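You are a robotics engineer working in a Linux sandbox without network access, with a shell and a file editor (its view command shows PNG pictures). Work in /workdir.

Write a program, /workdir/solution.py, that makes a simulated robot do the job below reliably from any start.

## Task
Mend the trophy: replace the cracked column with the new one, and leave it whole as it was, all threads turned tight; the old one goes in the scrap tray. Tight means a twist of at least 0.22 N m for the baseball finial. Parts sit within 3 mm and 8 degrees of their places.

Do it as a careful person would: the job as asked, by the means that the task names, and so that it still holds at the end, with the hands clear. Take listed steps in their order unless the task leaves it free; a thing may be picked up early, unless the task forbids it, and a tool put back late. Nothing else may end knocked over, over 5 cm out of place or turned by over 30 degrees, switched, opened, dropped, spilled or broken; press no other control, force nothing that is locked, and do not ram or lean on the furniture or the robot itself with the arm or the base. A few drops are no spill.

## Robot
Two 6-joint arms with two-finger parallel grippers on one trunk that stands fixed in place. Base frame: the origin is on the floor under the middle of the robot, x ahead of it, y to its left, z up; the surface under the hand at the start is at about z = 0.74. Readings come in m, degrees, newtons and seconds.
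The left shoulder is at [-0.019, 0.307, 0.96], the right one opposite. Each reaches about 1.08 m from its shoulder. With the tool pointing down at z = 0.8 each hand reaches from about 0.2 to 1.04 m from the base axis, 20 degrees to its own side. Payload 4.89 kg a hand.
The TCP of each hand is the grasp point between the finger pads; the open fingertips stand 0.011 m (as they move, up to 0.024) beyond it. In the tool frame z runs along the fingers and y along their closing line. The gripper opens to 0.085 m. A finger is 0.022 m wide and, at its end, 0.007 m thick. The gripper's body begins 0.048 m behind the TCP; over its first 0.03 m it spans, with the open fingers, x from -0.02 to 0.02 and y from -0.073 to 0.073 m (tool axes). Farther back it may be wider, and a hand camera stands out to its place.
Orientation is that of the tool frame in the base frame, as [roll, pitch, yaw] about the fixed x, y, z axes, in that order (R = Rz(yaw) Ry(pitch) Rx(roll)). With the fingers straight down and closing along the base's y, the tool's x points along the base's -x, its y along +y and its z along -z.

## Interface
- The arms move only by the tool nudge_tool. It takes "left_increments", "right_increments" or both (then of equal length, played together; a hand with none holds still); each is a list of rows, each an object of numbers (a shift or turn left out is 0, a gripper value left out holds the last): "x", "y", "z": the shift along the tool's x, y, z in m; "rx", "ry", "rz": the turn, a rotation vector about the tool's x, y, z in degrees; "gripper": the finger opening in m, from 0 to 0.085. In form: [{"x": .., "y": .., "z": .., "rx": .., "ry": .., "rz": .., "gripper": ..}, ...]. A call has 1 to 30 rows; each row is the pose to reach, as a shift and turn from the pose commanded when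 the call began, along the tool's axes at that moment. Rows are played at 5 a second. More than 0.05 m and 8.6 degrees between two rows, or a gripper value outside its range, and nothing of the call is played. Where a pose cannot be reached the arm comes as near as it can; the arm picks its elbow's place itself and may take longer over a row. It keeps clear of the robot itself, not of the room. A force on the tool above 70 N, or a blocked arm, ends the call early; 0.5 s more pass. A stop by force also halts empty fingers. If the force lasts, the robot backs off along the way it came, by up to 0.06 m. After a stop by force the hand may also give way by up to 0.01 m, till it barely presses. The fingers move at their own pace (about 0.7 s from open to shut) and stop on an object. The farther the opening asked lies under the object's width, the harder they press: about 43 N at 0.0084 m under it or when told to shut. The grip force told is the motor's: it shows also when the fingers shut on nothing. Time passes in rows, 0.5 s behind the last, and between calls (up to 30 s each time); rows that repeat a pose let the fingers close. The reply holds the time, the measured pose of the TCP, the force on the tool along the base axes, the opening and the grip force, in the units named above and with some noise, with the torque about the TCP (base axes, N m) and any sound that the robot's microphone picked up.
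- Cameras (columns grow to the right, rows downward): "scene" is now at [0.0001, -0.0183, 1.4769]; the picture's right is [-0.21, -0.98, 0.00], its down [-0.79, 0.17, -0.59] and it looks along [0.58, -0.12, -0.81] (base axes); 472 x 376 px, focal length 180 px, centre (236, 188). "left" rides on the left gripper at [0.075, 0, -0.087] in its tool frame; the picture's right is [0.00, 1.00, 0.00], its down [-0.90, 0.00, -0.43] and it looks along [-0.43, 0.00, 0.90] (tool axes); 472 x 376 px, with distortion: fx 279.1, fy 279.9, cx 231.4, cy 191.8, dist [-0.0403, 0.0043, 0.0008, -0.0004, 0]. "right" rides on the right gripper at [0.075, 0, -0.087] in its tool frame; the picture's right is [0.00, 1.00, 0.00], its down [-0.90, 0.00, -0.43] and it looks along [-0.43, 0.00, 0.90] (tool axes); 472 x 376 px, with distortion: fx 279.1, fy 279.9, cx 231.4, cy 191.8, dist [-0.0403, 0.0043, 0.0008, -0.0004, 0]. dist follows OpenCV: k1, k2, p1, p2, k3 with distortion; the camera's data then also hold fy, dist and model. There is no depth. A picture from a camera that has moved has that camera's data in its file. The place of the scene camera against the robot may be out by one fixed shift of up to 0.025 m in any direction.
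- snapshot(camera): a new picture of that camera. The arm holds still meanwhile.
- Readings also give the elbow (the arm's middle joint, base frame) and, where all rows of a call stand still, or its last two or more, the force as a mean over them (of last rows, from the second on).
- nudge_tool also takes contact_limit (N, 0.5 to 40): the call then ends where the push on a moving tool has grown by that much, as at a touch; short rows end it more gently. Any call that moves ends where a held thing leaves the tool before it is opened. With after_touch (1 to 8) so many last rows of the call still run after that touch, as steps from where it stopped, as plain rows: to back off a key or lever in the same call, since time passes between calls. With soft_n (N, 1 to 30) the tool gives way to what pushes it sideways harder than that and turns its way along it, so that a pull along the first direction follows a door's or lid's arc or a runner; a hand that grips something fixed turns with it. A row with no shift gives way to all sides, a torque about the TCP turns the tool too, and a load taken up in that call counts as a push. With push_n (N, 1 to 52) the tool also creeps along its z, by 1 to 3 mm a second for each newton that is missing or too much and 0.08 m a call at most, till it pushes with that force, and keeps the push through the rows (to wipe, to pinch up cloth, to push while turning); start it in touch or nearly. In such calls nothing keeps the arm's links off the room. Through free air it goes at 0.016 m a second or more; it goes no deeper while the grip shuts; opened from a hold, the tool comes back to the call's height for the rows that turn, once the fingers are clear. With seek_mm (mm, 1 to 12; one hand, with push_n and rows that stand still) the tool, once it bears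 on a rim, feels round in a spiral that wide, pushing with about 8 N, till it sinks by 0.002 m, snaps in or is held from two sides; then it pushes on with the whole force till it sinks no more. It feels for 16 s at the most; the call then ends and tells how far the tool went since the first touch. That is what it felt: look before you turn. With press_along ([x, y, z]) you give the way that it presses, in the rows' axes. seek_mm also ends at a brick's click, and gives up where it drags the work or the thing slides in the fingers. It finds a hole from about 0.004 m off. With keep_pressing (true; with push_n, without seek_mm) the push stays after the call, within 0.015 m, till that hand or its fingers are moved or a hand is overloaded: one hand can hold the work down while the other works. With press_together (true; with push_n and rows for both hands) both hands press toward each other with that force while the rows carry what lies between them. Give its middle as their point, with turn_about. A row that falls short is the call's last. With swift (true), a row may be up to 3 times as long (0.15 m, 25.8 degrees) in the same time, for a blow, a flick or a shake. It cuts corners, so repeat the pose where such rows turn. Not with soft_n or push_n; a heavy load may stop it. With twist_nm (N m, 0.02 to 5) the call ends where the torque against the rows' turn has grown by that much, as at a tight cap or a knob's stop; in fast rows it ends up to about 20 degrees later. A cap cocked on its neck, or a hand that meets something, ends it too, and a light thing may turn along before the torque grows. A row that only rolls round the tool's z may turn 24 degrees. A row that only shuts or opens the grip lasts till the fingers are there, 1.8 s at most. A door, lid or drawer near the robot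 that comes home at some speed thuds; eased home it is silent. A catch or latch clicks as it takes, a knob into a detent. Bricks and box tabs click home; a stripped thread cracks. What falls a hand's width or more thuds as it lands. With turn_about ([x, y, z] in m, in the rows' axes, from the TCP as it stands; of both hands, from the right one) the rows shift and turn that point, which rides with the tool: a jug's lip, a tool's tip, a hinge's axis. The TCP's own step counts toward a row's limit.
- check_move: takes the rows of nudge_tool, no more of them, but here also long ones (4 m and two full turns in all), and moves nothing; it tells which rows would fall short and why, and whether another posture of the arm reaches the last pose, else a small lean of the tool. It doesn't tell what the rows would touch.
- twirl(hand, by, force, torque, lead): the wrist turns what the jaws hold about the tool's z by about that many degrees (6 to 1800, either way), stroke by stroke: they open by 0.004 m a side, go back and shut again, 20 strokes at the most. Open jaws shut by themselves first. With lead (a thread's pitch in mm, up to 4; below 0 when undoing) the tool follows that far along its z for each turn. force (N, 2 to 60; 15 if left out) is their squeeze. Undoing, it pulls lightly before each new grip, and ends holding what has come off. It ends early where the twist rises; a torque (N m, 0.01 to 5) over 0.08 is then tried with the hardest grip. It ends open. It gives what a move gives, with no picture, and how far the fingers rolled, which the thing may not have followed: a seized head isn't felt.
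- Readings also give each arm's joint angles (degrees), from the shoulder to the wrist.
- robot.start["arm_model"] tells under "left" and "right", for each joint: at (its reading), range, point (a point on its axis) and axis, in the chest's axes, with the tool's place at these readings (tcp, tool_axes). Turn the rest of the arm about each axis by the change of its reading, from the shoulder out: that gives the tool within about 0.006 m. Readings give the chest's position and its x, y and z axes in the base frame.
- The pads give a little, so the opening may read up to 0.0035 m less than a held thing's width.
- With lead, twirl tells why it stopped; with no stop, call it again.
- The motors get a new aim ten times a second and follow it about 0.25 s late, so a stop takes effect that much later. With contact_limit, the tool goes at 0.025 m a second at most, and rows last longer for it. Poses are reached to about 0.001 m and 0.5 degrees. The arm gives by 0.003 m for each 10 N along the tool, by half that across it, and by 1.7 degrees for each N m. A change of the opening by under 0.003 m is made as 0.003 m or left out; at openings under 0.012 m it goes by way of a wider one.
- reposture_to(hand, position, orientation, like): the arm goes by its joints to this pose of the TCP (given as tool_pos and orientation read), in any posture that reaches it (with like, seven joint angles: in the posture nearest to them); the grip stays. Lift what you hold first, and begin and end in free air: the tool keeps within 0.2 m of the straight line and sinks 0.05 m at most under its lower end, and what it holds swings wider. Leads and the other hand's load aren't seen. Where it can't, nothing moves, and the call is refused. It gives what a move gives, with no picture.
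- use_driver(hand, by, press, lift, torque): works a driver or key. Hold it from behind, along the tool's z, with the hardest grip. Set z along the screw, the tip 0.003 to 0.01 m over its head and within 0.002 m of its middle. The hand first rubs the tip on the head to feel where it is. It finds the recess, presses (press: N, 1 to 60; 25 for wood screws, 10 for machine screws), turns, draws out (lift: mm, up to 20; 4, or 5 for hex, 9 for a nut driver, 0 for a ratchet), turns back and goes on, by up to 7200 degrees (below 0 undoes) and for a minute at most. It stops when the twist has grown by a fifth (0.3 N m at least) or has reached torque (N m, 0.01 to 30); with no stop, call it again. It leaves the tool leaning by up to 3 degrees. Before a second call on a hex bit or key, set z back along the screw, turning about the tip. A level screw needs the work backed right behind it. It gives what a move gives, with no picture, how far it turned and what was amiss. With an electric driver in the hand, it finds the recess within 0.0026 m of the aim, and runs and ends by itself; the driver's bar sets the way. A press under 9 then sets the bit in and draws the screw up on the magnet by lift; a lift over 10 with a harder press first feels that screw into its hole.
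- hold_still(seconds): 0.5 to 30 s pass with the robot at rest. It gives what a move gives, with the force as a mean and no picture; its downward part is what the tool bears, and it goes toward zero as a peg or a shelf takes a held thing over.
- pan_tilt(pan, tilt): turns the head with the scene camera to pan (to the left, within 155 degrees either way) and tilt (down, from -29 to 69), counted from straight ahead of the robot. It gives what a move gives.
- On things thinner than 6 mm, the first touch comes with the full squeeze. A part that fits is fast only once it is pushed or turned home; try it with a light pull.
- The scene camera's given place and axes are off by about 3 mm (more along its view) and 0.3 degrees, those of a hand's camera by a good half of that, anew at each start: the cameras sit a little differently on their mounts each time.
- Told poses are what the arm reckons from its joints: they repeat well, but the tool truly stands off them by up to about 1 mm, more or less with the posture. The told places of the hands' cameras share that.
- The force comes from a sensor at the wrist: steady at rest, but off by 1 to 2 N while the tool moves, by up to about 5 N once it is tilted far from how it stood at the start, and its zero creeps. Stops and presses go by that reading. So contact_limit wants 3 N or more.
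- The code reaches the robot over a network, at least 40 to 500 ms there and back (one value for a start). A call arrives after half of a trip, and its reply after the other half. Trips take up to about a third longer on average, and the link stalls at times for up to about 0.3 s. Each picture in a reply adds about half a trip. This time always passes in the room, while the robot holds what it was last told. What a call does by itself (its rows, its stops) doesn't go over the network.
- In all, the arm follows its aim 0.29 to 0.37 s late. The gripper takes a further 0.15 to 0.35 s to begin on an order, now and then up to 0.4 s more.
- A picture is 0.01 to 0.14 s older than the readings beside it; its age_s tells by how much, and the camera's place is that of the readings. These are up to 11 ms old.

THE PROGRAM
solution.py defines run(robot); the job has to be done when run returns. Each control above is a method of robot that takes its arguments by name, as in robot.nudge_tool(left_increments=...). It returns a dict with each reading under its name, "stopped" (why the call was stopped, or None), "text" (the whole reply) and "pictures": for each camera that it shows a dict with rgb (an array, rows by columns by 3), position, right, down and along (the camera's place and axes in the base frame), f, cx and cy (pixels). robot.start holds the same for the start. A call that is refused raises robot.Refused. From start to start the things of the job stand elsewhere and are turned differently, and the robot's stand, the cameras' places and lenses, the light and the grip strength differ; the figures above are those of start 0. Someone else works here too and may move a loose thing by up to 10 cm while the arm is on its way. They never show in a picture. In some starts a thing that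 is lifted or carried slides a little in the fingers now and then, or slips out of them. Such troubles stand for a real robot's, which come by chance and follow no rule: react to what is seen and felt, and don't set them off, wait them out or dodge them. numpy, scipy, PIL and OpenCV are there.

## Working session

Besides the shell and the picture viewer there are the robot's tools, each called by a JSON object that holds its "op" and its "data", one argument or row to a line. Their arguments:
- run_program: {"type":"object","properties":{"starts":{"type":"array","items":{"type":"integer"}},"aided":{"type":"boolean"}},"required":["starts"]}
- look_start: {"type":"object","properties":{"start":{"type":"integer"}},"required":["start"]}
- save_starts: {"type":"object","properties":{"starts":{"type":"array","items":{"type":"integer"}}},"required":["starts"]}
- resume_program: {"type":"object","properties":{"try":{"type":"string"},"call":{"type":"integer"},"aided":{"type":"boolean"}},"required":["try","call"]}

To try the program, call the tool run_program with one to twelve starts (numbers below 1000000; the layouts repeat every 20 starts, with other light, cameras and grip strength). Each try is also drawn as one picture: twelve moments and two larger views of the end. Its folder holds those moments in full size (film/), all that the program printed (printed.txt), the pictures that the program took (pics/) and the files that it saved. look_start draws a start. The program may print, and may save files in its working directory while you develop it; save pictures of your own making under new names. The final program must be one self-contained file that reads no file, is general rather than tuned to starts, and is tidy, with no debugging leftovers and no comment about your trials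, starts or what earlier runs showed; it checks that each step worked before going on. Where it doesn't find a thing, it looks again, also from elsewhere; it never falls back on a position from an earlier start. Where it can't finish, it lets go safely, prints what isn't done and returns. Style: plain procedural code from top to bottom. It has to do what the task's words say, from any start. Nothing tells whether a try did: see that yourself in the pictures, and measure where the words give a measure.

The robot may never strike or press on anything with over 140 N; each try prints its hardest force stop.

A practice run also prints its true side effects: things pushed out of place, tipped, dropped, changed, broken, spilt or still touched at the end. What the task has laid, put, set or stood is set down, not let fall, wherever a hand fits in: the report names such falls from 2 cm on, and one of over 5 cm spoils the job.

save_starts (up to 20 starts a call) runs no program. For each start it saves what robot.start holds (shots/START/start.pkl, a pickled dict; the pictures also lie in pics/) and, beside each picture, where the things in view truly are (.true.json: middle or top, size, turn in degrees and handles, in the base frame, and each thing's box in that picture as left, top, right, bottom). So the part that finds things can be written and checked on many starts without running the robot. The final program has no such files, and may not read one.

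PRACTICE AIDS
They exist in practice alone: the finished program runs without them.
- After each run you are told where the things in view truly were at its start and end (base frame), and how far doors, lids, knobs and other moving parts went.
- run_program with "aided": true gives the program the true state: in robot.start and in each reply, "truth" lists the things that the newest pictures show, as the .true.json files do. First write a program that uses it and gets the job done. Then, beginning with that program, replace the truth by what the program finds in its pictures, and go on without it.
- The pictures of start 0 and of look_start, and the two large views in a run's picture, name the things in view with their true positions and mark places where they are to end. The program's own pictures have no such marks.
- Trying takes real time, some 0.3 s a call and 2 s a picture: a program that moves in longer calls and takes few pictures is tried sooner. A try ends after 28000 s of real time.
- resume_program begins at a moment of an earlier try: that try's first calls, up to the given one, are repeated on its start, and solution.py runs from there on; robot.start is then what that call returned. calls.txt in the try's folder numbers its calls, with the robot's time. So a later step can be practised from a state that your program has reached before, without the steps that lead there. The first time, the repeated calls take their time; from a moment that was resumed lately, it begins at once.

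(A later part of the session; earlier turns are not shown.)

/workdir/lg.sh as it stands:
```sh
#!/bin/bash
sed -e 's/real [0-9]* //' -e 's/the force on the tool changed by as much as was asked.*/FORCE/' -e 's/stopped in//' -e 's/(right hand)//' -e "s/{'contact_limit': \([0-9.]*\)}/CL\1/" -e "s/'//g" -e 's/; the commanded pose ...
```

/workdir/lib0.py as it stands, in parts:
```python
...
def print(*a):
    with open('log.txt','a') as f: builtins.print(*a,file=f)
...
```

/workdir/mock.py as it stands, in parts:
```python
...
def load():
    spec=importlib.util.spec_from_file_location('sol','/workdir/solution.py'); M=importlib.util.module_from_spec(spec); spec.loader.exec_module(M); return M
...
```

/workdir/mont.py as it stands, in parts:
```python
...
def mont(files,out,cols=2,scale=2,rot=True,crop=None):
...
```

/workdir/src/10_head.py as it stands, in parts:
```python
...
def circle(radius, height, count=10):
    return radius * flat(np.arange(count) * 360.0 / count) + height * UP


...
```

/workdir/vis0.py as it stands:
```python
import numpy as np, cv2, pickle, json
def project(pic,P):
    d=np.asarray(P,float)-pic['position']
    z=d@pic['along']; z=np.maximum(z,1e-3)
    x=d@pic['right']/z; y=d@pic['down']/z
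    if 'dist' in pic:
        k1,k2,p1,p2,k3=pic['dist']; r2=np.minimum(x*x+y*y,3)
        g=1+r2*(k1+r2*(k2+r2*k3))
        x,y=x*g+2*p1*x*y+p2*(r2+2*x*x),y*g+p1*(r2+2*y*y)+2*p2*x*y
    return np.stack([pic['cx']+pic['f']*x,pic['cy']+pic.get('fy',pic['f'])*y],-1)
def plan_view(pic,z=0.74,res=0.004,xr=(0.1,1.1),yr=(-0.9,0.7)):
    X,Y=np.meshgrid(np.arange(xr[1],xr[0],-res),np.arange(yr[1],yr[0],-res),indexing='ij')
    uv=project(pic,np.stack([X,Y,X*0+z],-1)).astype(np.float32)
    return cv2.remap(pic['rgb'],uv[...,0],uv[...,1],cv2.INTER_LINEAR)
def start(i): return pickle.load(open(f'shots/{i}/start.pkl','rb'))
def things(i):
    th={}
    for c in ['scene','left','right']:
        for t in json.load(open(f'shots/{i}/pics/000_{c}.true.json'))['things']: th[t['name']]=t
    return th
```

{"op": "run_program", "data": {
  "starts": [20,21,22,23,24,25,26,27,28,29,30,32],
  "aided": true
}}

```text
start 20: the program ran to its end; ended at 551 s after 286 calls; force stops 0; side effects: none; picture: runs/011_start20/film.png
truly, at the start (base frame, m): trophy base middle [0.502, -0.18, 0.849], turned -67.0 degrees; new column middle [0.511, -0.433, 0.775], turned 19.0 degrees; column ring middle [0.502, -0.18, 0.853], turned -67.0 degrees; marble disc middle [0.502, -0.18, 0.866], turned -67.0 degrees; cup riser middle [0.502, -0.18, 0.886], turned -67.0 degrees; trophy urn middle [0.502, -0.18, 0.923], turned -67.0 degrees; baseball finial middle [0.502, -0.18, 0.971], turned -67.0 degrees; cracked column middle [0.502, -0.18, 0.812], turned -67.0 degrees; scrap top [0.46, 0.19, 0.744], turned -90.0 degrees; trophy leaflet middle [0.766, -0.281, 0.873], turned -86.0 degrees
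truly, at the end (base frame, m): trophy base middle [0.503, -0.18, 0.849], turned -67.0 degrees; new column middle [0.55, -0.386, 0.759], turned -64.0 degrees; column ring middle [0.59, -0.571, 0.746], turned -52.0 degrees; marble disc middle [0.35, -0.21, 0.747], turned -64.0 degrees; cup riser middle [0.569, -0.01, 0.753], turned 160.0 degrees; trophy urn middle [0.572, -0.328, 0.764], turned 12.0 degrees; baseball finial middle [0.371, -0.05, 0.764], turned 4.0 degrees; cracked column middle [0.455, 0.181, 0.779], turned -24.0 degrees; scrap top [0.46, 0.19, 0.744], turned -90.0 degrees; trophy leaflet middle [0.766, -0.281, 0.873], turned -86.0 degrees
Mishap with the urn: the urn slipped out of the fingers.
Mishap with the urn: the fingers missed the urn.
Mishap with the column ring: the column ring slipped out of the fingers.
Mishap with the new column: the new column slipped out of the fingers.
Mishap with the new column: the fingers cannot get at the new column.
Mishap with the new column: the fingers cannot get at the new column.
Mishap with the new column: the fingers cannot get at the new column.
Mishap with the new column: the fingers cannot get at the new column.
Mishap with the new column: the fingers cannot get at the new column.
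Mishap with the new column: the fingers cannot get at the new column.
Stopped: gave up on the new column. Not done: mounting the new column, mounting the column ring, mounting the marble disc, mounting the cup riser, mounting the urn, mounting the finial.

start 21: the program ran to its end; ended at 1004 s after 445 calls; force stops 1, the hardest at 70 N; side effects: none; picture: runs/011_start21/film.png
truly, at the start (base frame, m): trophy base middle [0.313, -0.101, 0.849], turned -121.0 degrees; new column middle [0.529, -0.001, 0.775], turned -43.0 degrees; column ring middle [0.313, -0.101, 0.853], turned -121.0 degrees; marble disc middle [0.313, -0.101, 0.866], turned -121.0 degrees; cup riser middle [0.313, -0.101, 0.886], turned -121.0 degrees; trophy urn middle [0.313, -0.101, 0.923], turned -121.0 degrees; baseball finial middle [0.313, -0.101, 0.971], turned -121.0 degrees; cracked column middle [0.313, -0.101, 0.812], turned -121.0 degrees; scrap top [0.41, 0.24, 0.744], turned -90.0 degrees
truly, at the end (base frame, m): trophy base middle [0.311, -0.1, 0.849], turned -114.0 degrees; new column middle [0.311, -0.1, 0.812], turned -14.0 degrees; column ring middle [0.311, -0.1, 0.853], turned -111.0 degrees; marble disc middle [0.311, -0.099, 0.866], turned -120.0 degrees; cup riser middle [0.311, -0.099, 0.886], turned 47.0 degrees; trophy urn middle [0.311, -0.1, 0.923], turned -123.0 degrees; baseball finial middle [0.311, -0.1, 0.971], turned 52.0 degrees; cracked column middle [0.399, 0.227, 0.779], turned 133.0 degrees; scrap top [0.41, 0.24, 0.744], turned -90.0 degrees
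Mishap with the cracked column: the scrap tray is not below the hand.
Mishap with the marble disc: the marble disc is not seen in its place.
Mishap with the marble disc: the arm was stopped on its way (stopped in row 14 (right hand): the force on the tool passed its limit at 70 N (the readings are from after the stop); the commanded pose is now the measured one).
The trophy is mended, and the cracked column is in the scrap tray.

start 22: the program ran to its end; ended at 768 s after 388 calls; force stops 0; side effects: none; picture: runs/011_start22/film.png
truly, at the start (base frame, m): trophy base middle [0.504, -0.028, 0.849], turned -77.0 degrees; new column middle [0.396, -0.395, 0.775], turned 83.0 degrees; column ring middle [0.504, -0.028, 0.853], turned -77.0 degrees; marble disc middle [0.504, -0.028, 0.866], turned -77.0 degrees; cup riser middle [0.504, -0.028, 0.886], turned -77.0 degrees; trophy urn middle [0.504, -0.028, 0.923], turned -77.0 degrees; baseball finial middle [0.504, -0.028, 0.971], turned -77.0 degrees; cracked column middle [0.504, -0.028, 0.812], turned -77.0 degrees; scrap top [0.41, 0.24, 0.744], turned -90.0 degrees; trophy leaflet middle [0.723, -0.085, 0.873], turned -95.0 degrees; scrap tray middle [0.41, 0.24, 0.755], turned -90.0 degrees
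truly, at the end (base frame, m): trophy base middle [0.502, -0.028, 0.849], turned -79.0 degrees; new column middle [0.501, -0.029, 0.812], turned 120.0 degrees; column ring middle [0.502, -0.029, 0.853], turned -90.0 degrees; marble disc middle [0.501, -0.028, 0.866], turned 20.0 degrees; cup riser middle [0.501, -0.028, 0.886], turned -110.0 degrees; trophy urn middle [0.501, -0.028, 0.923], turned -79.0 degrees; baseball finial middle [0.502, -0.028, 0.971], turned 98.0 degrees; cracked column middle [0.401, 0.226, 0.779], turned -91.0 degrees; scrap top [0.41, 0.24, 0.744], turned -90.0 degrees; trophy leaflet middle [0.723, -0.085, 0.873], turned -95.0 degrees
Mishap with the cup riser: the cup riser slipped out of the fingers.
The trophy is mended, and the cracked column is in the scrap tray.

start 23: the program ran to its end; ended at 732 s after 398 calls; force stops 0; side effects: none; picture: runs/011_start23/film.png
truly, at the start (base frame, m): trophy base middle [0.453, -0.159, 0.849], turned -98.0 degrees; new column middle [0.353, -0.371, 0.775], turned -22.0 degrees; column ring middle [0.453, -0.159, 0.853], turned -98.0 degrees; marble disc middle [0.453, -0.159, 0.866], turned -98.0 degrees; cup riser middle [0.453, -0.159, 0.886], turned -98.0 degrees; trophy urn middle [0.453, -0.159, 0.923], turned -98.0 degrees; baseball finial middle [0.453, -0.159, 0.971], turned -98.0 degrees; cracked column middle [0.453, -0.159, 0.812], turned -98.0 degrees; scrap top [0.41, 0.24, 0.744], turned -90.0 degrees; trophy leaflet middle [0.656, -0.214, 0.873], turned -88.0 degrees
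truly, at the end (base frame, m): trophy base middle [0.451, -0.156, 0.849], turned -101.0 degrees; new column middle [0.451, -0.155, 0.812], turned 74.0 degrees; column ring middle [0.451, -0.155, 0.853], turned -50.0 degrees; marble disc middle [0.451, -0.155, 0.866], turned -72.0 degrees; cup riser middle [0.451, -0.155, 0.886], turned -114.0 degrees; trophy urn middle [0.451, -0.155, 0.923], turned -102.0 degrees; baseball finial middle [0.451, -0.156, 0.971], turned 64.0 degrees; cracked column middle [0.402, 0.225, 0.779], turned -80.0 degrees; scrap top [0.41, 0.24, 0.744], turned -90.0 degrees; trophy leaflet middle [0.656, -0.214, 0.873], turned -88.0 degrees
Mishap with the new column: the new column slipped out of the fingers.
The trophy is mended, and the cracked column is in the scrap tray.

start 24: the program ran to its end; ended at 701 s after 371 calls; force stops 0; side effects: none; picture: runs/011_start24/film.png
truly, at the start (base frame, m): trophy base middle [0.408, -0.303, 0.849], turned -23.0 degrees; new column middle [0.572, -0.429, 0.775], turned 74.0 degrees; column ring middle [0.408, -0.303, 0.853], turned -23.0 degrees; marble disc middle [0.408, -0.303, 0.866], turned -23.0 degrees; cup riser middle [0.408, -0.303, 0.886], turned -23.0 degrees; trophy urn middle [0.408, -0.303, 0.923], turned -23.0 degrees; baseball finial middle [0.408, -0.303, 0.971], turned -23.0 degrees; cracked column middle [0.408, -0.303, 0.812], turned -23.0 degrees; scrap top [0.46, 0.19, 0.744], turned -90.0 degrees
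truly, at the end (base frame, m): trophy base middle [0.41, -0.301, 0.849], turned -29.0 degrees; new column middle [0.41, -0.3, 0.812], turned -1.0 degrees; column ring middle [0.41, -0.301, 0.853], turned -30.0 degrees; marble disc middle [0.411, -0.301, 0.866], turned -27.0 degrees; cup riser middle [0.411, -0.301, 0.886], turned -97.0 degrees; trophy urn middle [0.411, -0.301, 0.923], turned -29.0 degrees; baseball finial middle [0.41, -0.301, 0.971], turned -56.0 degrees; cracked column middle [0.454, 0.176, 0.779], turned 60.0 degrees; scrap top [0.46, 0.19, 0.744], turned -90.0 degrees
The trophy is mended, and the cracked column is in the scrap tray.

start 25: the program ran to its end; ended at 817 s after 369 calls; force stops 0; side effects: none; picture: runs/011_start25/film.png
truly, at the start (base frame, m): trophy base middle [0.604, -0.21, 0.849], turned -114.0 degrees; new column middle [0.448, -0.094, 0.775], turned 41.0 degrees; column ring middle [0.604, -0.21, 0.853], turned -114.0 degrees; marble disc middle [0.604, -0.21, 0.866], turned -114.0 degrees; cup riser middle [0.604, -0.21, 0.886], turned -114.0 degrees; trophy urn middle [0.604, -0.21, 0.923], turned -114.0 degrees; baseball finial middle [0.604, -0.21, 0.971], turned -114.0 degrees; cracked column middle [0.604, -0.21, 0.812], turned -114.0 degrees; scrap top [0.46, 0.24, 0.744], turned -90.0 degrees
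truly, at the end (base frame, m): trophy base middle [0.606, -0.208, 0.849], turned -111.0 degrees; new column middle [0.606, -0.208, 0.812], turned 33.0 degrees; column ring middle [0.606, -0.208, 0.853], turned -115.0 degrees; marble disc middle [0.606, -0.208, 0.866], turned -90.0 degrees; cup riser middle [0.606, -0.208, 0.886], turned -163.0 degrees; trophy urn middle [0.606, -0.208, 0.923], turned -112.0 degrees; baseball finial middle [0.606, -0.208, 0.971], turned 58.0 degrees; cracked column middle [0.448, 0.228, 0.779], turned -160.0 degrees; scrap top [0.46, 0.24, 0.744], turned -90.0 degrees; trophy leaflet middle [0.809, -0.028, 0.873], turned -88.0 degrees
The trophy is mended, and the cracked column is in the scrap tray.

start 26: the program ran to its end; ended at 751 s after 363 calls; force stops 0; side effects: none; picture: runs/011_start26/film.png
truly, at the start (base frame, m): trophy base middle [0.449, -0.081, 0.849], turned -135.0 degrees; new column middle [0.43, -0.262, 0.775], turned -63.0 degrees; marble disc middle [0.449, -0.081, 0.866], turned -135.0 degrees; cup riser middle [0.449, -0.081, 0.886], turned -135.0 degrees; trophy urn middle [0.449, -0.081, 0.923], turned -135.0 degrees; baseball finial middle [0.449, -0.081, 0.971], turned -135.0 degrees; cracked column middle [0.449, -0.081, 0.812], turned -135.0 degrees; scrap top [0.46, 0.29, 0.744], turned -90.0 degrees
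truly, at the end (base frame, m): trophy base middle [0.45, -0.079, 0.849], turned -140.0 degrees; new column middle [0.449, -0.08, 0.812], turned -18.0 degrees; marble disc middle [0.449, -0.079, 0.866], turned -64.0 degrees; cup riser middle [0.449, -0.079, 0.886], turned 38.0 degrees; trophy urn middle [0.45, -0.079, 0.923], turned -139.0 degrees; baseball finial middle [0.45, -0.079, 0.971], turned 40.0 degrees; cracked column middle [0.463, 0.29, 0.779], turned -79.0 degrees; scrap top [0.46, 0.29, 0.744], turned -90.0 degrees; trophy leaflet middle [0.742, -0.003, 0.873], turned -83.0 degrees
The trophy is mended, and the cracked column is in the scrap tray.

start 27: the program ran to its end; ended at 854 s after 424 calls; force stops 0; side effects: none; picture: runs/011_start27/film.png
truly, at the start (base frame, m): trophy base middle [0.348, -0.324, 0.849], turned -52.0 degrees; new column middle [0.475, -0.258, 0.775], turned 43.0 degrees; column ring middle [0.348, -0.324, 0.853], turned -52.0 degrees; marble disc middle [0.348, -0.324, 0.866], turned -52.0 degrees; cup riser middle [0.348, -0.324, 0.886], turned -52.0 degrees; trophy urn middle [0.348, -0.324, 0.923], turned -52.0 degrees; baseball finial middle [0.348, -0.324, 0.971], turned -52.0 degrees; cracked column middle [0.348, -0.324, 0.812], turned -52.0 degrees; scrap top [0.41, 0.09, 0.744], turned -90.0 degrees; scrap tray middle [0.41, 0.09, 0.755], turned -90.0 degrees
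truly, at the end (base frame, m): trophy base middle [0.346, -0.324, 0.849], turned -49.0 degrees; new column middle [0.346, -0.323, 0.812], turned 114.0 degrees; column ring middle [0.347, -0.323, 0.853], turned -82.0 degrees; marble disc middle [0.346, -0.323, 0.866], turned -47.0 degrees; cup riser middle [0.346, -0.323, 0.886], turned -43.0 degrees; trophy urn middle [0.347, -0.323, 0.923], turned -49.0 degrees; baseball finial middle [0.346, -0.324, 0.971], turned 145.0 degrees; cracked column middle [0.402, 0.075, 0.779], turned 13.0 degrees; scrap top [0.41, 0.09, 0.744], turned -90.0 degrees
Mishap with the column ring: the column ring slipped out of the fingers.
Mishap with the finial: the finial is not where it was.
Mishap with the finial: the finial is not where it was.
The trophy is mended, and the cracked column is in the scrap tray.

start 28: the program ran to its end; ended at 757 s after 398 calls; force stops 0; side effects: none; picture: runs/011_start28/film.png
truly, at the start (base frame, m): trophy base middle [0.536, -0.069, 0.849], turned -122.0 degrees; new column middle [0.368, -0.292, 0.775], turned 115.0 degrees; marble disc middle [0.536, -0.069, 0.866], turned -122.0 degrees; cup riser middle [0.536, -0.069, 0.886], turned -122.0 degrees; trophy urn middle [0.536, -0.069, 0.923], turned -122.0 degrees; baseball finial middle [0.536, -0.069, 0.971], turned -122.0 degrees; cracked column middle [0.536, -0.069, 0.812], turned -122.0 degrees; scrap top [0.46, 0.19, 0.744], turned -90.0 degrees
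truly, at the end (base frame, m): trophy base middle [0.532, -0.067, 0.849], turned -124.0 degrees; new column middle [0.532, -0.066, 0.812], turned -166.0 degrees; marble disc middle [0.532, -0.066, 0.866], turned -53.0 degrees; cup riser middle [0.532, -0.066, 0.886], turned 164.0 degrees; trophy urn middle [0.532, -0.067, 0.923], turned -124.0 degrees; baseball finial middle [0.532, -0.067, 0.971], turned 23.0 degrees; cracked column middle [0.476, 0.177, 0.779], turned -129.0 degrees; scrap top [0.46, 0.19, 0.744], turned -90.0 degrees; trophy leaflet middle [0.813, -0.051, 0.873], turned -79.0 degrees
Mishap with the finial: the finial is not where it was.
The trophy is mended, and the cracked column is in the scrap tray.

start 29: the program ran to its end; ended at 863 s after 358 calls; force stops 4, the hardest at 70 N; side effects: none; picture: runs/011_start29/film.png
truly, at the start (base frame, m): trophy base middle [0.518, -0.105, 0.849], turned -113.0 degrees; new column middle [0.335, -0.24, 0.775], turned 63.0 degrees; marble disc middle [0.518, -0.105, 0.866], turned -113.0 degrees; cup riser middle [0.518, -0.105, 0.886], turned -113.0 degrees; trophy urn middle [0.518, -0.105, 0.923], turned -113.0 degrees; baseball finial middle [0.518, -0.105, 0.971], turned -113.0 degrees; cracked column middle [0.518, -0.105, 0.812], turned -113.0 degrees; scrap top [0.46, 0.24, 0.744], turned -90.0 degrees; trophy leaflet middle [0.706, -0.129, 0.873], turned -89.0 degrees
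truly, at the end (base frame, m): trophy base middle [0.517, -0.104, 0.849], turned -110.0 degrees; new column middle [0.516, -0.105, 0.812], turned 142.0 degrees; marble disc middle [0.516, -0.105, 0.866], turned -101.0 degrees; cup riser middle [0.49, 0.069, 0.753], turned -103.0 degrees; trophy urn middle [0.49, -0.29, 0.764], turned -171.0 degrees; baseball finial middle [0.372, -0.05, 0.764], turned -53.0 degrees; cracked column middle [0.448, 0.225, 0.779], turned -161.0 degrees; scrap top [0.46, 0.24, 0.744], turned -90.0 degrees
Mishap with the cup riser: the cup riser slipped out of the fingers.
Mishap with the cup riser: the cup riser slipped out of the fingers.
Mishap with the cup riser: the cup riser slipped out of the fingers.
Mishap with the marble disc: the marble disc slipped out of the fingers.
Mishap with the marble disc: the marble disc is not seen in its place.
Mishap with the marble disc: the arm was stopped on its way (stopped in row 20 (right hand): the arm was blocked (forearm on something outside); the commanded pose is now the measured one).
Mishap with the marble disc: the arm was stopped on its way (stopped in row 21 (right hand): the arm was blocked (forearm on something outside); the commanded pose is now the measured one).
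Mishap with the marble disc: the arm was stopped on its way (stopped in row 18 (right hand): the force on the tool passed its limit at 70 N (the readings are from after the stop); the commanded pose is now the measured one).
Mishap with the marble disc: the arm was stopped on its way (stopped in row 30 (right hand): the force on the tool passed its limit at 70 N (the readings are from after the stop); the commanded pose is now the measured one).
Mishap with the marble disc: the marble disc is not seen in its place.
Mishap with the marble disc: the arm was stopped on its way (stopped in row 26 (right hand): the force on the tool passed its limit at 70 N (the readings are from after the stop); the commanded pose is now the measured one).
Stopped: gave up on the marble disc. Not done: mounting the marble disc, mounting the cup riser, mounting the urn, mounting the finial.

start 30: the program ran to its end; ended at 691 s after 381 calls; force stops 0; side effects: none; picture: runs/011_start30/film.png
truly, at the start (base frame, m): trophy base middle [0.544, -0.128, 0.849], turned -113.0 degrees; new column middle [0.44, -0.25, 0.775], turned -77.0 degrees; column ring middle [0.544, -0.128, 0.853], turned -113.0 degrees; marble disc middle [0.544, -0.128, 0.866], turned -113.0 degrees; cup riser middle [0.544, -0.128, 0.886], turned -113.0 degrees; trophy urn middle [0.544, -0.128, 0.923], turned -113.0 degrees; baseball finial middle [0.544, -0.128, 0.971], turned -113.0 degrees; cracked column middle [0.544, -0.128, 0.812], turned -113.0 degrees; scrap top [0.51, 0.29, 0.744], turned -90.0 degrees
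truly, at the end (base frame, m): trophy base middle [0.543, -0.13, 0.849], turned -110.0 degrees; new column middle [0.544, -0.13, 0.812], turned -38.0 degrees; column ring middle [0.544, -0.13, 0.853], turned -79.0 degrees; marble disc middle [0.544, -0.13, 0.866], turned -89.0 degrees; cup riser middle [0.544, -0.13, 0.886], turned -128.0 degrees; trophy urn middle [0.544, -0.13, 0.923], turned -111.0 degrees; baseball finial middle [0.543, -0.13, 0.971], turned 64.0 degrees; cracked column middle [0.496, 0.279, 0.779], turned -158.0 degrees; scrap top [0.51, 0.29, 0.744], turned -90.0 degrees; trophy leaflet middle [0.834, -0.004, 0.873], turned -89.0 degrees
Mishap with the new column: the arm was stopped on its way (stopped in row 20 (right hand): the arm was blocked (forearm on something outside); the commanded pose is now the measured one).
The trophy is mended, and the cracked column is in the scrap tray.

start 32: the program ran to its end; ended at 1056 s after 715 calls; force stops 0; side effects: none; picture: runs/011_start32/film.png
truly, at the start (base frame, m): trophy base middle [0.431, -0.166, 0.849], turned -86.0 degrees; new column middle [0.543, -0.146, 0.775], turned -153.0 degrees; column ring middle [0.431, -0.166, 0.853], turned -86.0 degrees; marble disc middle [0.431, -0.166, 0.866], turned -86.0 degrees; cup riser middle [0.431, -0.166, 0.886], turned -86.0 degrees; trophy urn middle [0.431, -0.166, 0.923], turned -86.0 degrees; baseball finial middle [0.431, -0.166, 0.971], turned -86.0 degrees; cracked column middle [0.431, -0.166, 0.812], turned -86.0 degrees; scrap top [0.467, 0.046, 0.744], turned -166.0 degrees; scrap tray middle [0.467, 0.046, 0.755], turned -166.0 degrees
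truly, at the end (base frame, m): trophy base middle [0.448, -0.158, 0.849], turned -63.0 degrees; new column middle [0.448, -0.158, 0.812], turned -164.0 degrees; column ring middle [0.448, -0.158, 0.853], turned -22.0 degrees; marble disc middle [0.448, -0.158, 0.866], turned -69.0 degrees; cup riser middle [0.29, -0.013, 0.753], turned -32.0 degrees; trophy urn middle [0.61, -0.411, 0.764], turned -80.0 degrees; baseball finial middle [0.512, -0.329, 0.764], turned -64.0 degrees; cracked column middle [0.47, 0.047, 0.779], turned -79.0 degrees; scrap top [0.467, 0.046, 0.744], turned -166.0 degrees; scrap tray middle [0.467, 0.046, 0.755], turned -166.0 degrees
Mishap with the finial: the fingers missed the finial.
Mishap with the new column: the new column is not where it was.
Mishap with the cup riser: the cup riser could not be taken up.
Mishap with the cup riser: the cup riser could not be taken up.
Mishap with the cup riser: the cup riser could not be taken up.
Mishap with the cup riser: the cup riser could not be taken up.
Mishap with the cup riser: the cup riser could not be taken up.
Mishap with the cup riser: the cup riser could not be taken up.
Mishap with the cup riser: the cup riser could not be taken up.
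Stopped: gave up on the cup riser. Not done: mounting the cup riser, mounting the urn, mounting the finial.
```

```bash
cd /workdir; for s in 30 21 29; do echo "== $s"; grep -n -B3 "TROUBLE the arm" runs/011_start$s/log.txt | ./lg.sh 330 | cut -c1-330; done
```

```text
== 30
22-      | hardest press of base, trunk or arm so far: 67 N
23-      | stops so far: 1
24-      |  row 20 : the arm was blocked (forearm on something outside)
25:TROUBLE the arm was stopped on its way ( row 20 : the arm was blocked (forearm on something outside)
== 21
600-  play 744.5 look_at.travel 14 {x: -0.5148, y: -0.2439, z: 0.2486, rx: 3.5091, ry: -19.8826, rz: 19.7524, gripper: 0.085}  | [0.9212, -0.6451, 0.8708] [-18.1, 17.9, 0.2] F [-0.4, 1.0, 0.1] T [-0.14, -0.06, -0.01] w 0.0853 j7 -5.4 err [0.0, 0.0, 0.0] STOP  row 14 : the force on the tool passed its limit at 70 N (the readings 
601-      | stops so far: 1, the hardest at 70 N
602-      |  row 14 : the force on the tool passed its limit at 70 N (the readings are from after the stop)
603:TROUBLE the arm was stopped on its way ( row 14 : the force on the tool passed its limit at 70 N (the readings are from after the stop)
== 29
599-      | hardest press of base, trunk or arm so far: 75 N
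600-      | stops so far: 1
601-      |  row 20 : the arm was blocked (forearm on something outside)
602:TROUBLE the arm was stopped on its way ( row 20 : the arm was blocked (forearm on something outside)
--
616-      | hardest press of base, trunk or arm so far: 75 N
617-      | stops so far: 2
618-      |  row 21 : the arm was blocked (forearm on something outside)
619:TROUBLE the arm was stopped on its way ( row 21 : the arm was blocked (forearm on something outside)
--
649-      | hardest press of base, trunk or arm so far: 75 N
650-      | stops so far: 3, the hardest at 70 N
651-      |  row 18 : the force on the tool passed its limit at 70 N (the readings are from after the stop)
652:TROUBLE the arm was stopped on its way ( row 18 : the force on the tool passed its limit at 70 N (the readings are from after the stop)
--
670-      | hardest press of base, trunk or arm so far: 75 N
671-      | stops so far: 4, the hardest at 70 N
672-      |  row 30 : the force on the tool passed its limit at 70 N (the readings are from after the stop)
673:TROUBLE the arm was stopped on its way ( row 30 : the force on the tool passed its limit at 70 N (the readings are from after the stop)
--
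731-      | hardest press of base, trunk or arm so far: 75 N
732-      | stops so far: 5, the hardest at 70 N
733-      |  row 26 : the force on the tool passed its limit at 70 N (the readings are from after the stop)
734:TROUBLE the arm was stopped on its way ( row 26 : the force on the tool passed its limit at 70 N (the readings are from after the stop)
```

View /workdir/runs/011_start29/film.png

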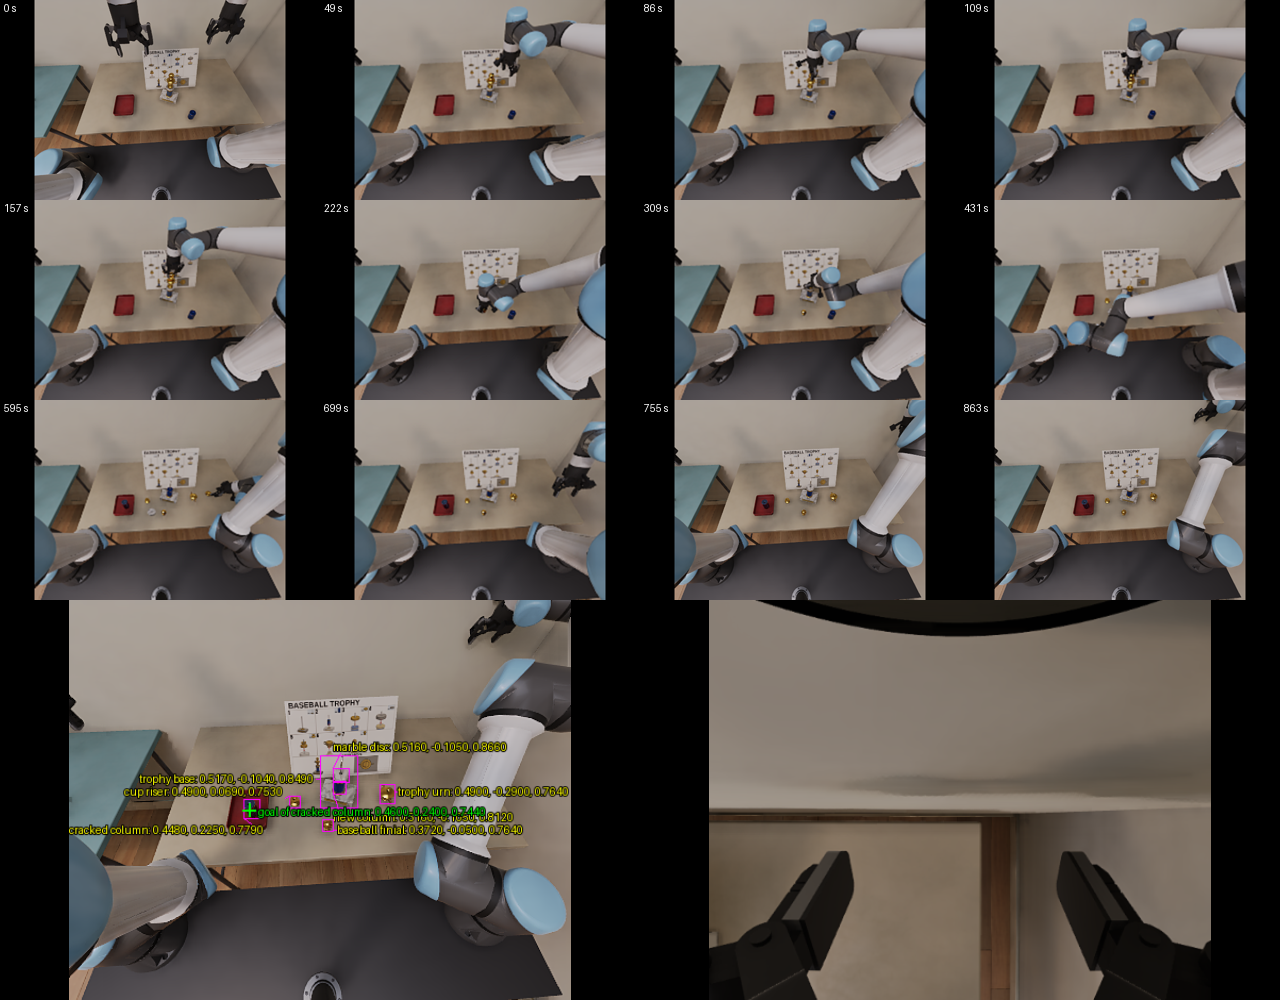

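```bash
cd /workdir; python3 - <<'E'
import vis0,cv2,numpy as np,mont
ims=[]
for i in range(20):
    s=vis0.start(i); im=np.ascontiguousarray(vis0.plan_view(s['pictures']['scene'],res=0.005,xr=(0.1,1.2),yr=(-1.1,0.9))[...,::-1])
    for x in np.arange(0.2,1.2,0.2):
        for y in np.arange(-1.0,0.9,0.2): cv2.circle(im,(int(round((0.9-y)/0.005)),int(round((1.2-x)/0.005))),1,(0,255,255) if abs(y)>0.01 else (0,0,255),-1)
    cv2.putText(im,str(i),(3,14),0,0.5,(255,255,255),1); ims.append(im[:220,:400])
mont.mont(ims,'my/m.png',4,1,False)
E
grep -n "TROUBLE\|STEP\|identify\|^route\|look_at.travel" runs/011_start30/log.txt | head -14 | ./lg.sh 260
```

```text
2:route 13 0
3:  play 6.2 look_at.travel 13 {x: -0.1103, y: 0.0813, z: 0.1385, rx: -17.5012, ry: -14.5664, rz: -98.7501, gripper: 0.085}  | [0.5674, -0.2431, 1.0782] [100.1, 20.0, 0.0] F [0.2, -0.8, 1.5] T [0.02, 0.01, -0.04] w 0.0853 j7 -105.3 err [0.0, 0.2, -0.1] 
7:route 5 0
10:route 17 0
13:route 17 0
17:STEP finding the new column
19:route 26 0
20:  play 23.9 look_at.travel 26 {x: -0.5539, y: 0.5739, z: 0.1566, rx: 13.4995, ry: -16.9368, rz: 76.1684, gripper: 0.085}  | [0.4581, -0.8243, 1.0659] [148.5, 17.7, 0.1] F [-0.4, -0.8, 0.8] T [0.05, -0.08, -0.08] w 0.0853 j7 156.6 err [0.0, 0.0, 0.0] STOP  r
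25:TROUBLE the arm was stopped on its way ( row 20 : the arm was blocked (forearm on something outside)
26:route 24 0
27:  play 29.5 look_at.travel 24 {x: -0.3293, y: -0.6476, z: 0.1438, rx: -55.3903, ry: -0.1141, rz: -162.2765, gripper: 0.085}  | [0.4915, -0.0854, 1.0274] [-40.2, 19.9, 0.0] F [1.3, 0.8, -0.6] T [-0.14, 0.16, -0.05] w 0.0853 j7 71.2 err [0.2, -0.0, -0.5] 
32:route 20 0
33:  play 34.5 look_at.travel 20 {x: -0.4479, y: -0.5868, z: 0.0858, rx: 17.3844, ry: 14.6079, rz: 98.7934, gripper: 0.085}  | [0.4585, -0.8246, 1.1007] [-140.0, -0.3, -0.0] F [-0.8, 0.2, 0.7] T [-0.03, -0.1, -0.01] w 0.0853 j7 80.8 err [0.4, -0.3, 0.7] 
38:route 16 0
```

View /workdir/my/m.png

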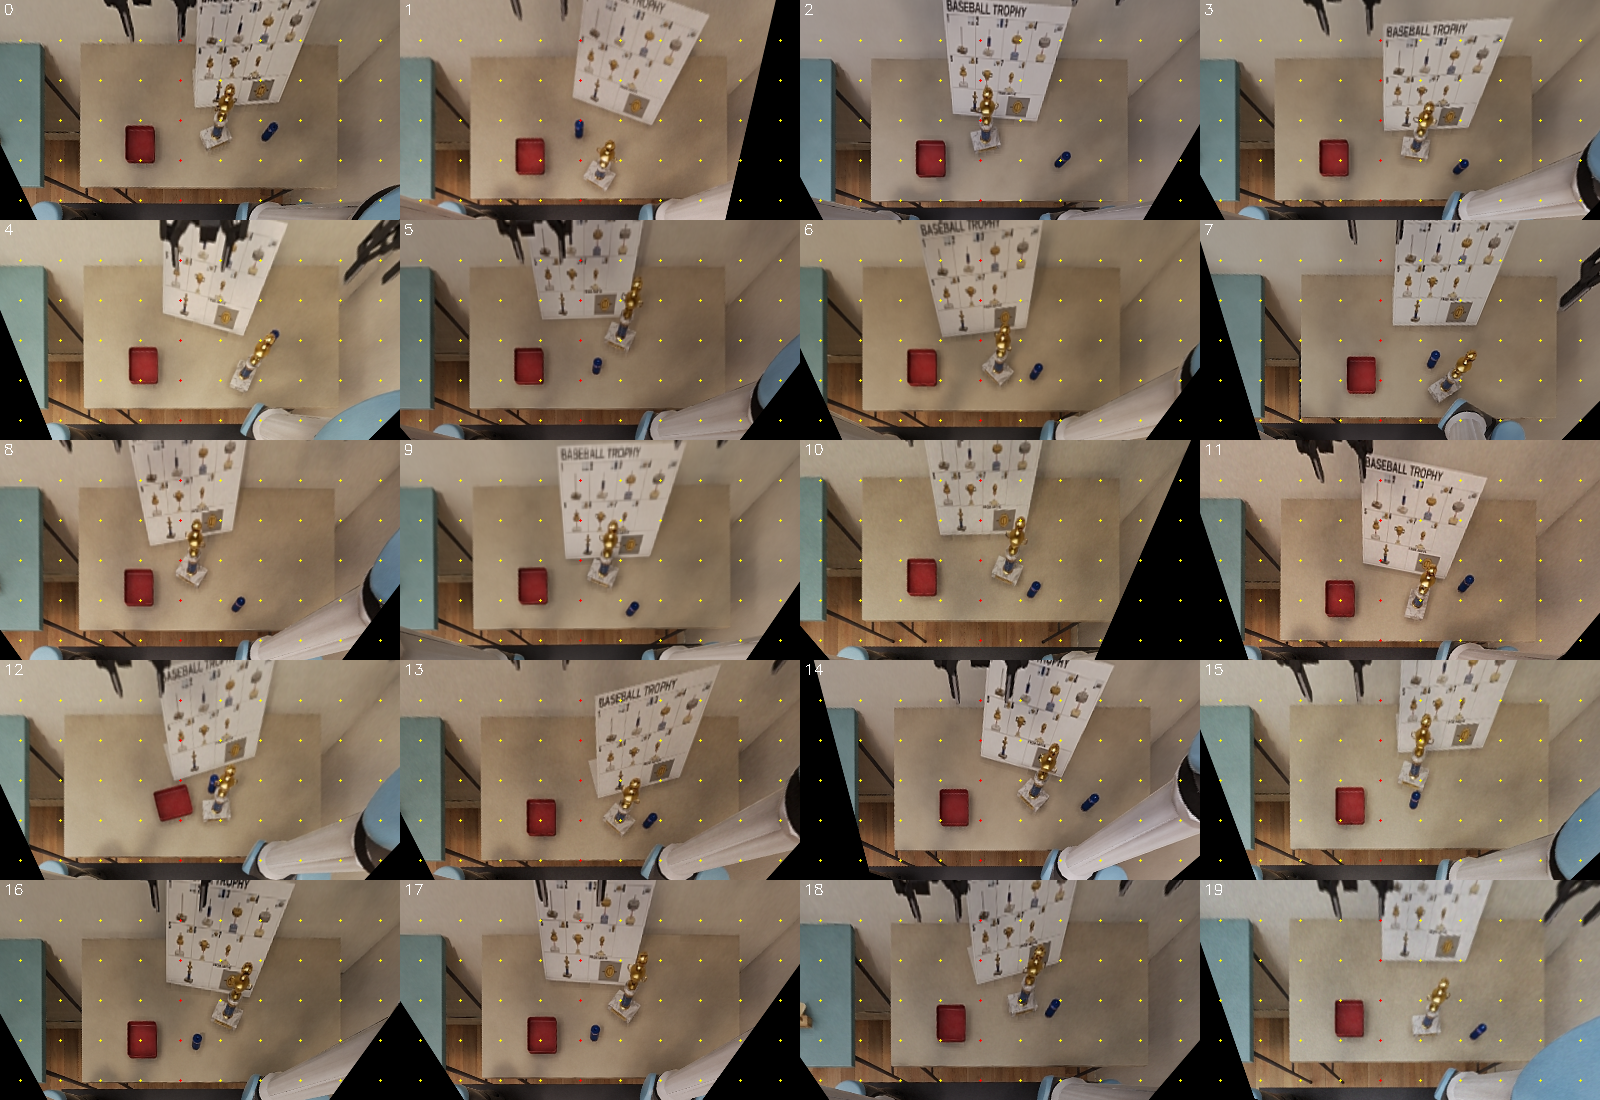

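```bash
cd /workdir; python3 - <<'E'
import vis0,cv2,numpy as np,mont,glob,pickle
ims=[]
pics=[vis0.start(10)['pictures']['scene'],vis0.start(10)['pictures']['right']]
fs=sorted(glob.glob('runs/011_start30/00[67]*right*.pkl'))+sorted(glob.glob('runs/011_start30/008*right*.pkl'))
print(fs)
pics+=[pickle.load(open(f,'rb'))[0] for f in fs]
for p in pics[:1]+pics[-2:]:
  for z in (0,0.74):
    im=np.ascontiguousarray(vis0.plan_view(p,z=z,res=0.005,xr=(-0.1,1.3),yr=(-1.3,1.3))[...,::-1])
    for x in np.arange(0.0,1.3,0.1):
        for y in np.arange(-1.2,1.3,0.1): cv2.circle(im,(int(round((1.3-y)/0.005)),int(round((1.3-x)/0.005))),1,(0,255,255) if abs(abs(y)-1)>0.01 and abs(x-1)>0.01 else (0,0,255),-1)
    ims.append(im[:280,:520])
mont.mont(ims,'my/m.png',2,1.4,False)
E
```

```text
['runs/011_start30/006_regroup.look_at_right_none.pkl', 'runs/011_start30/007_search.look_at_right_none.pkl']
```

View /workdir/my/m.png

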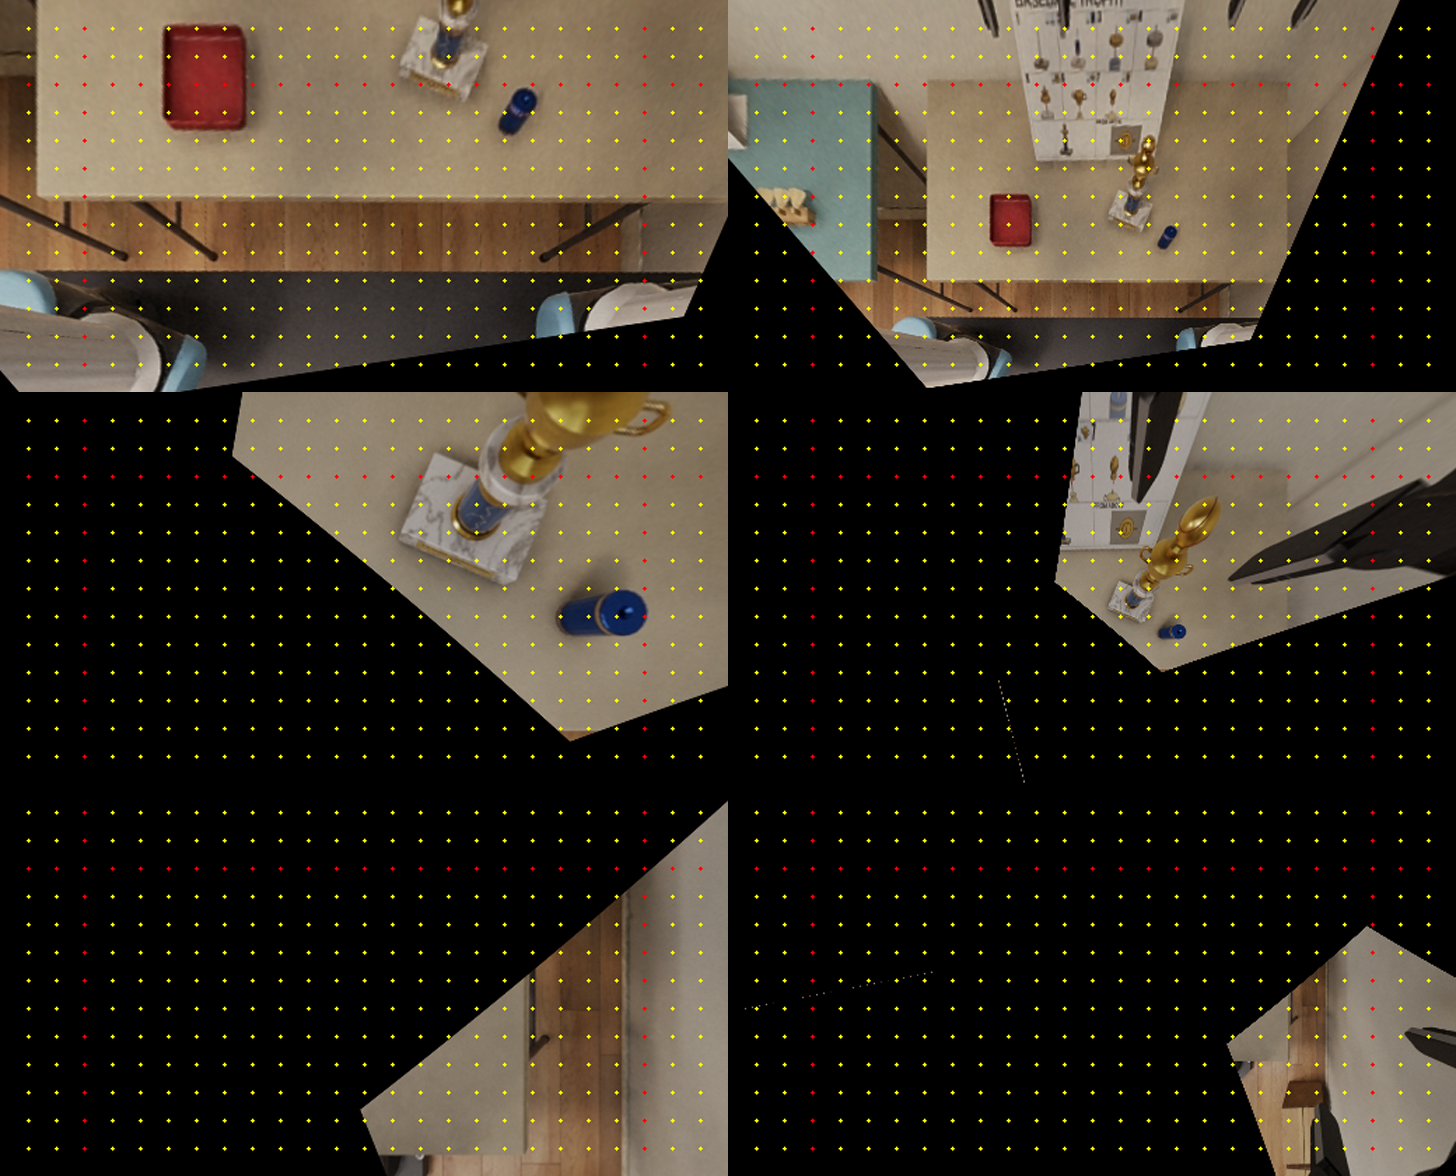

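```bash
cd /workdir; cat > tr.sh <<'E'
#!/bin/bash
# tr.sh run pattern before [after]
grep -m${5:-1} -B$3 -A${4:-0} "$2" runs/$1/log.txt | ./lg.sh 250 | sed -e 's/ cpu [0-9]*//' -e 's/ j7 [-0-9.]*//' 
E
chmod +x tr.sh; ./tr.sh 011_start21 "TROUBLE the scrap" 6; grep "^tray\|^survey" runs/011_start21/log.txt; ./tr.sh 011_start21 "TROUBLE the marble" 5; ./tr.sh 011_start29 "TROUBLE the marble disc is not" 5; echo; ./tr.sh 011_start27 "TROUBLE the finial" 5 0 2;  ./tr.sh 011_start28 "TROUBLE the finial" 5; echo; for n in "new column" "column ring" "marble disc" "cup riser" urn finial; do echo $n $(grep -h "^on_rod $n" runs/011_*/log.txt | awk '{printf "%.2f/%.2f ", $(NF-1), $NF}'); done;  grep -h "^on_rod finial" runs/011_*/log.txt | cut -c1-60
```

```text
      = cracked column [0.39, 0.199, 0.858] y-91.0 t0
  play 392.7 set_down.travel 5 {x: 0.02, y: -0.0281, z: 0.0349, rx: -1.0086, ry: 0.0138, rz: -1.4721}  | [0.4042, 0.2237, 0.8447] [159.8, 34.9, -0.1] F [0.8, 0.0, 0.2] T [-0.05, 0.05, 0.03] w 0.0393 err [-0.5, 0.1, -0.3] 
      = cracked column [0.397, 0.226, 0.818] y-89.0 t0
LOOK 037_scrap.set_down_right_cracked-column
      = cracked column [0.397, 0.226, 0.819] y-89.0 t0
see_held cracked column [-0.0053, -0.4694, -0.028] [0.0913, -0.0218, -0.0633] 0.8246999979019165
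TROUBLE the scrap tray is not below the hand
survey [0.7, -0.2, -109.2] [0.4, 0.2, -89.5] [0.3, -0.1, 60.0] True
tray [0.398, 0.2265, 1.5]
tray [0.399, 0.2275, 0.0]
  play 571.6 put_on.open_to 1 {gripper: 0.085}  | [0.3134, -0.1065, 0.8842] [100.1, 34.5, 0.1] F [0.02, 0.99, -0.25] T [-0.09, -0.02, -0.01] w 0.0853 err [0.7, 0.6, 0.1] 
  play 574.0 put_on.shift_by 7 {x: -0.0716, y: 0.0003, z: -0.1037}  | [0.3127, -0.107, 1.0098] [100.0, 34.5, 0.0] F [0.0, 1.1, -0.9] T [-0.06, 0.0, -0.04] w 0.0853 err [-0.0, 0.1, -0.3] 
LOOK 064_mount.check_trophy_right_none
see_trophy [-0.4488, 0.4204] 0.6779999732971191 0.8238
on_rod marble disc [-0.1727, 0.0957, 0.0] 0.7210999727249146 0.667
TROUBLE the marble disc is not seen in its place
  play 674.9 put_on.open_to 1 {gripper: 0.085}  | [0.5114, -0.1031, 0.8839] [-10.2, 34.8, 0.2] F [-1.68, 0.37, -0.43] T [-0.06, -0.22, -0.05] w 0.0853 err [0.1, 0.7, 0.0] 
  play 677.5 put_on.shift_by 7 {x: -0.0719, y: 0.0005, z: -0.1034}  | [0.5112, -0.1038, 1.0102] [-10.2, 34.8, 0.2] F [-1.7, 0.6, -1.3] T [-0.12, -0.26, -0.11] w 0.0853 err [-0.1, 0.0, 0.3] 
LOOK 069_mount.check_trophy_right_none
see_trophy [-0.1883, 0.2102] 0.6183000206947327 0.8094
on_rod marble disc [-0.2954, -0.2395, 0.0] 0.6470999717712402 0.6073
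TROUBLE the marble disc is not seen in its place

  play 634.6 fetch.travel 19 {x: -0.02, y: -0.2649, z: 0.172, rx: 0.243, ry: 0.1946, rz: 108.8911, gripper: 0.0611}  | [0.5285, -0.1297, 0.8552] [23.0, -0.1, -0.1] F [0.0, 0.2, 0.2] T [-0.03, 0.02, 0.0] w 0.0612 err [-0.6, 0.2, 0.2] 
      = finial [0.527, -0.13, 0.764] y57.0 t0
LOOK 075_fetch.check_loose_right_none
      = finial [0.472, -0.128, 0.764] y57.0 t0
see_part finial [-3.6, -1.3, 0.0] 0.055399999022483826 0.0804
TROUBLE the finial is not where it was
--
plan_grip finial 823.1 [0.4, 0.1, 0.8, 28.0, 30.1, -17.6] 0.0351 0.0611 False
route 9 0
  play 673.7 fetch.travel 9 {x: -0.0293, y: 0.0971, z: 0.027, rx: 36.6175, ry: -1.305, rz: 39.8395, gripper: 0.0611}  | [0.3417, 0.0674, 0.846] [27.8, 30.3, -17.5] F [-0.6, -1.9, 0.0] T [0.2, -0.09, 0.13] w 0.0612 err [-0.1, 0.3, 0.5] 
LOOK 082_fetch.check_loose_right_none
see_part finial [0.0, 0.0, 0.0] 0.0 0.0
TROUBLE the finial is not where it was
      = finial [0.379, 0.066, 0.757] y-19.0 t79
  play 556.9 feel.shift_by 12 {x: 0.0002, y: 0.0003, z: 0.0471} CL6 | [0.3904, -0.0086, 0.7756] [42.1, -0.3, -0.1] F [-0.1, -0.3, 0.6] T [0.04, -0.01, 0.02] w 0.0612 err [0.5, 0.1, 0.0] 
      = finial [0.382, 0.066, 0.756] y-30.0 t81
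LOOK 070_fetch.check_loose_right_none
see_part finial [-13.6, 13.6, -0.0] 0.08100000023841858 0.1394
TROUBLE the finial is not where it was

new column 0.21/0.41 0.98/1.97 0.95/1.94 0.31/0.47 0.92/1.96 0.96/1.94 0.96/1.94 0.88/1.93 0.93/1.95 0.94/1.96 0.93/1.96 0.92/1.94 0.21/0.44 0.95/1.93
column ring 0.83/1.95 0.81/1.96 0.85/1.65 0.95/1.89 0.88/1.91 0.86/1.73 0.91/1.92 0.91/1.91 0.39/0.59 0.95/1.97 0.95/1.96 0.89/1.93 0.95/1.91 0.93/1.91
marble disc 0.72/0.67 0.69/0.72 0.63/1.17 0.63/1.16 0.61/1.15 0.73/1.03 0.67/0.85 0.77/0.94 0.69/0.90 0.70/0.81 0.69/1.32 0.75/1.13 0.25/0.35 0.65/0.61 0.57/0.56 0.58/0.58 0.60/0.57 0.67/0.75 0.69/0.80 0.70/0.80 0.69/0.80 0.66/0.79 0.71/0.88 0.74/1.24
cup riser 0.87/1.69 0.24/0.28 0.87/1.64 0.91/1.73 0.94/1.68 0.87/1.73 0.90/1.72 0.94/1.69 0.92/1.72 0.91/1.72 0.90/1.73 0.91/1.73 0.91/1.73 0.89/1.73 0.89/1.73 0.90/1.72
urn 0.31/0.42 0.29/0.38 0.94/1.88 0.95/1.74 0.97/1.77 0.94/1.81 0.97/1.85 0.96/1.84 0.89/1.73 1.00/1.86 0.95/1.81
finial 0.78/1.39 0.74/1.32 0.78/1.22 0.78/1.38 0.78/1.26 0.83/1.31 0.19/0.28 0.21/0.28 0.90/1.35 0.33/0.37 0.87/1.35 0.79/1.27 0.87/1.46
on_rod finial [-0.0408, -0.2062, 0.2593] 0.7839999794960022 
on_rod finial [-0.1002, 0.112, 0.5716] 0.7419999837875366 1.
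on_rod finial [0.1388, -0.0934, 0.5503] 0.7825000286102295 1
on_rod finial [-1.2894, -0.0956, 0.8734] 0.7792999744415283 
on_rod finial [-0.2594, -0.1118, 0.7409] 0.7770000100135803 
on_rod finial [-0.0807, -0.0867, 0.7042] 0.8260999917984009 
on_rod finial [-2.3, -2.2, 3.7] 0.19419999420642853 0.2791
on_rod finial [-2.4, -2.3, 4.1] 0.2092999964952469 0.2791
on_rod finial [-0.6471, -0.0749, 1.405] 0.8977000117301941 1
on_rod finial [2.0535, -2.0952, 0.5866] 0.3312999904155731 0
on_rod finial [-0.0119, -0.1509, 0.2921] 0.8691999912261963 
on_rod finial [-0.1978, -0.1413, -0.0638] 0.7947999835014343
on_rod finial [-0.0655, 0.2279, 0.7821] 0.8690000176429749 1
```

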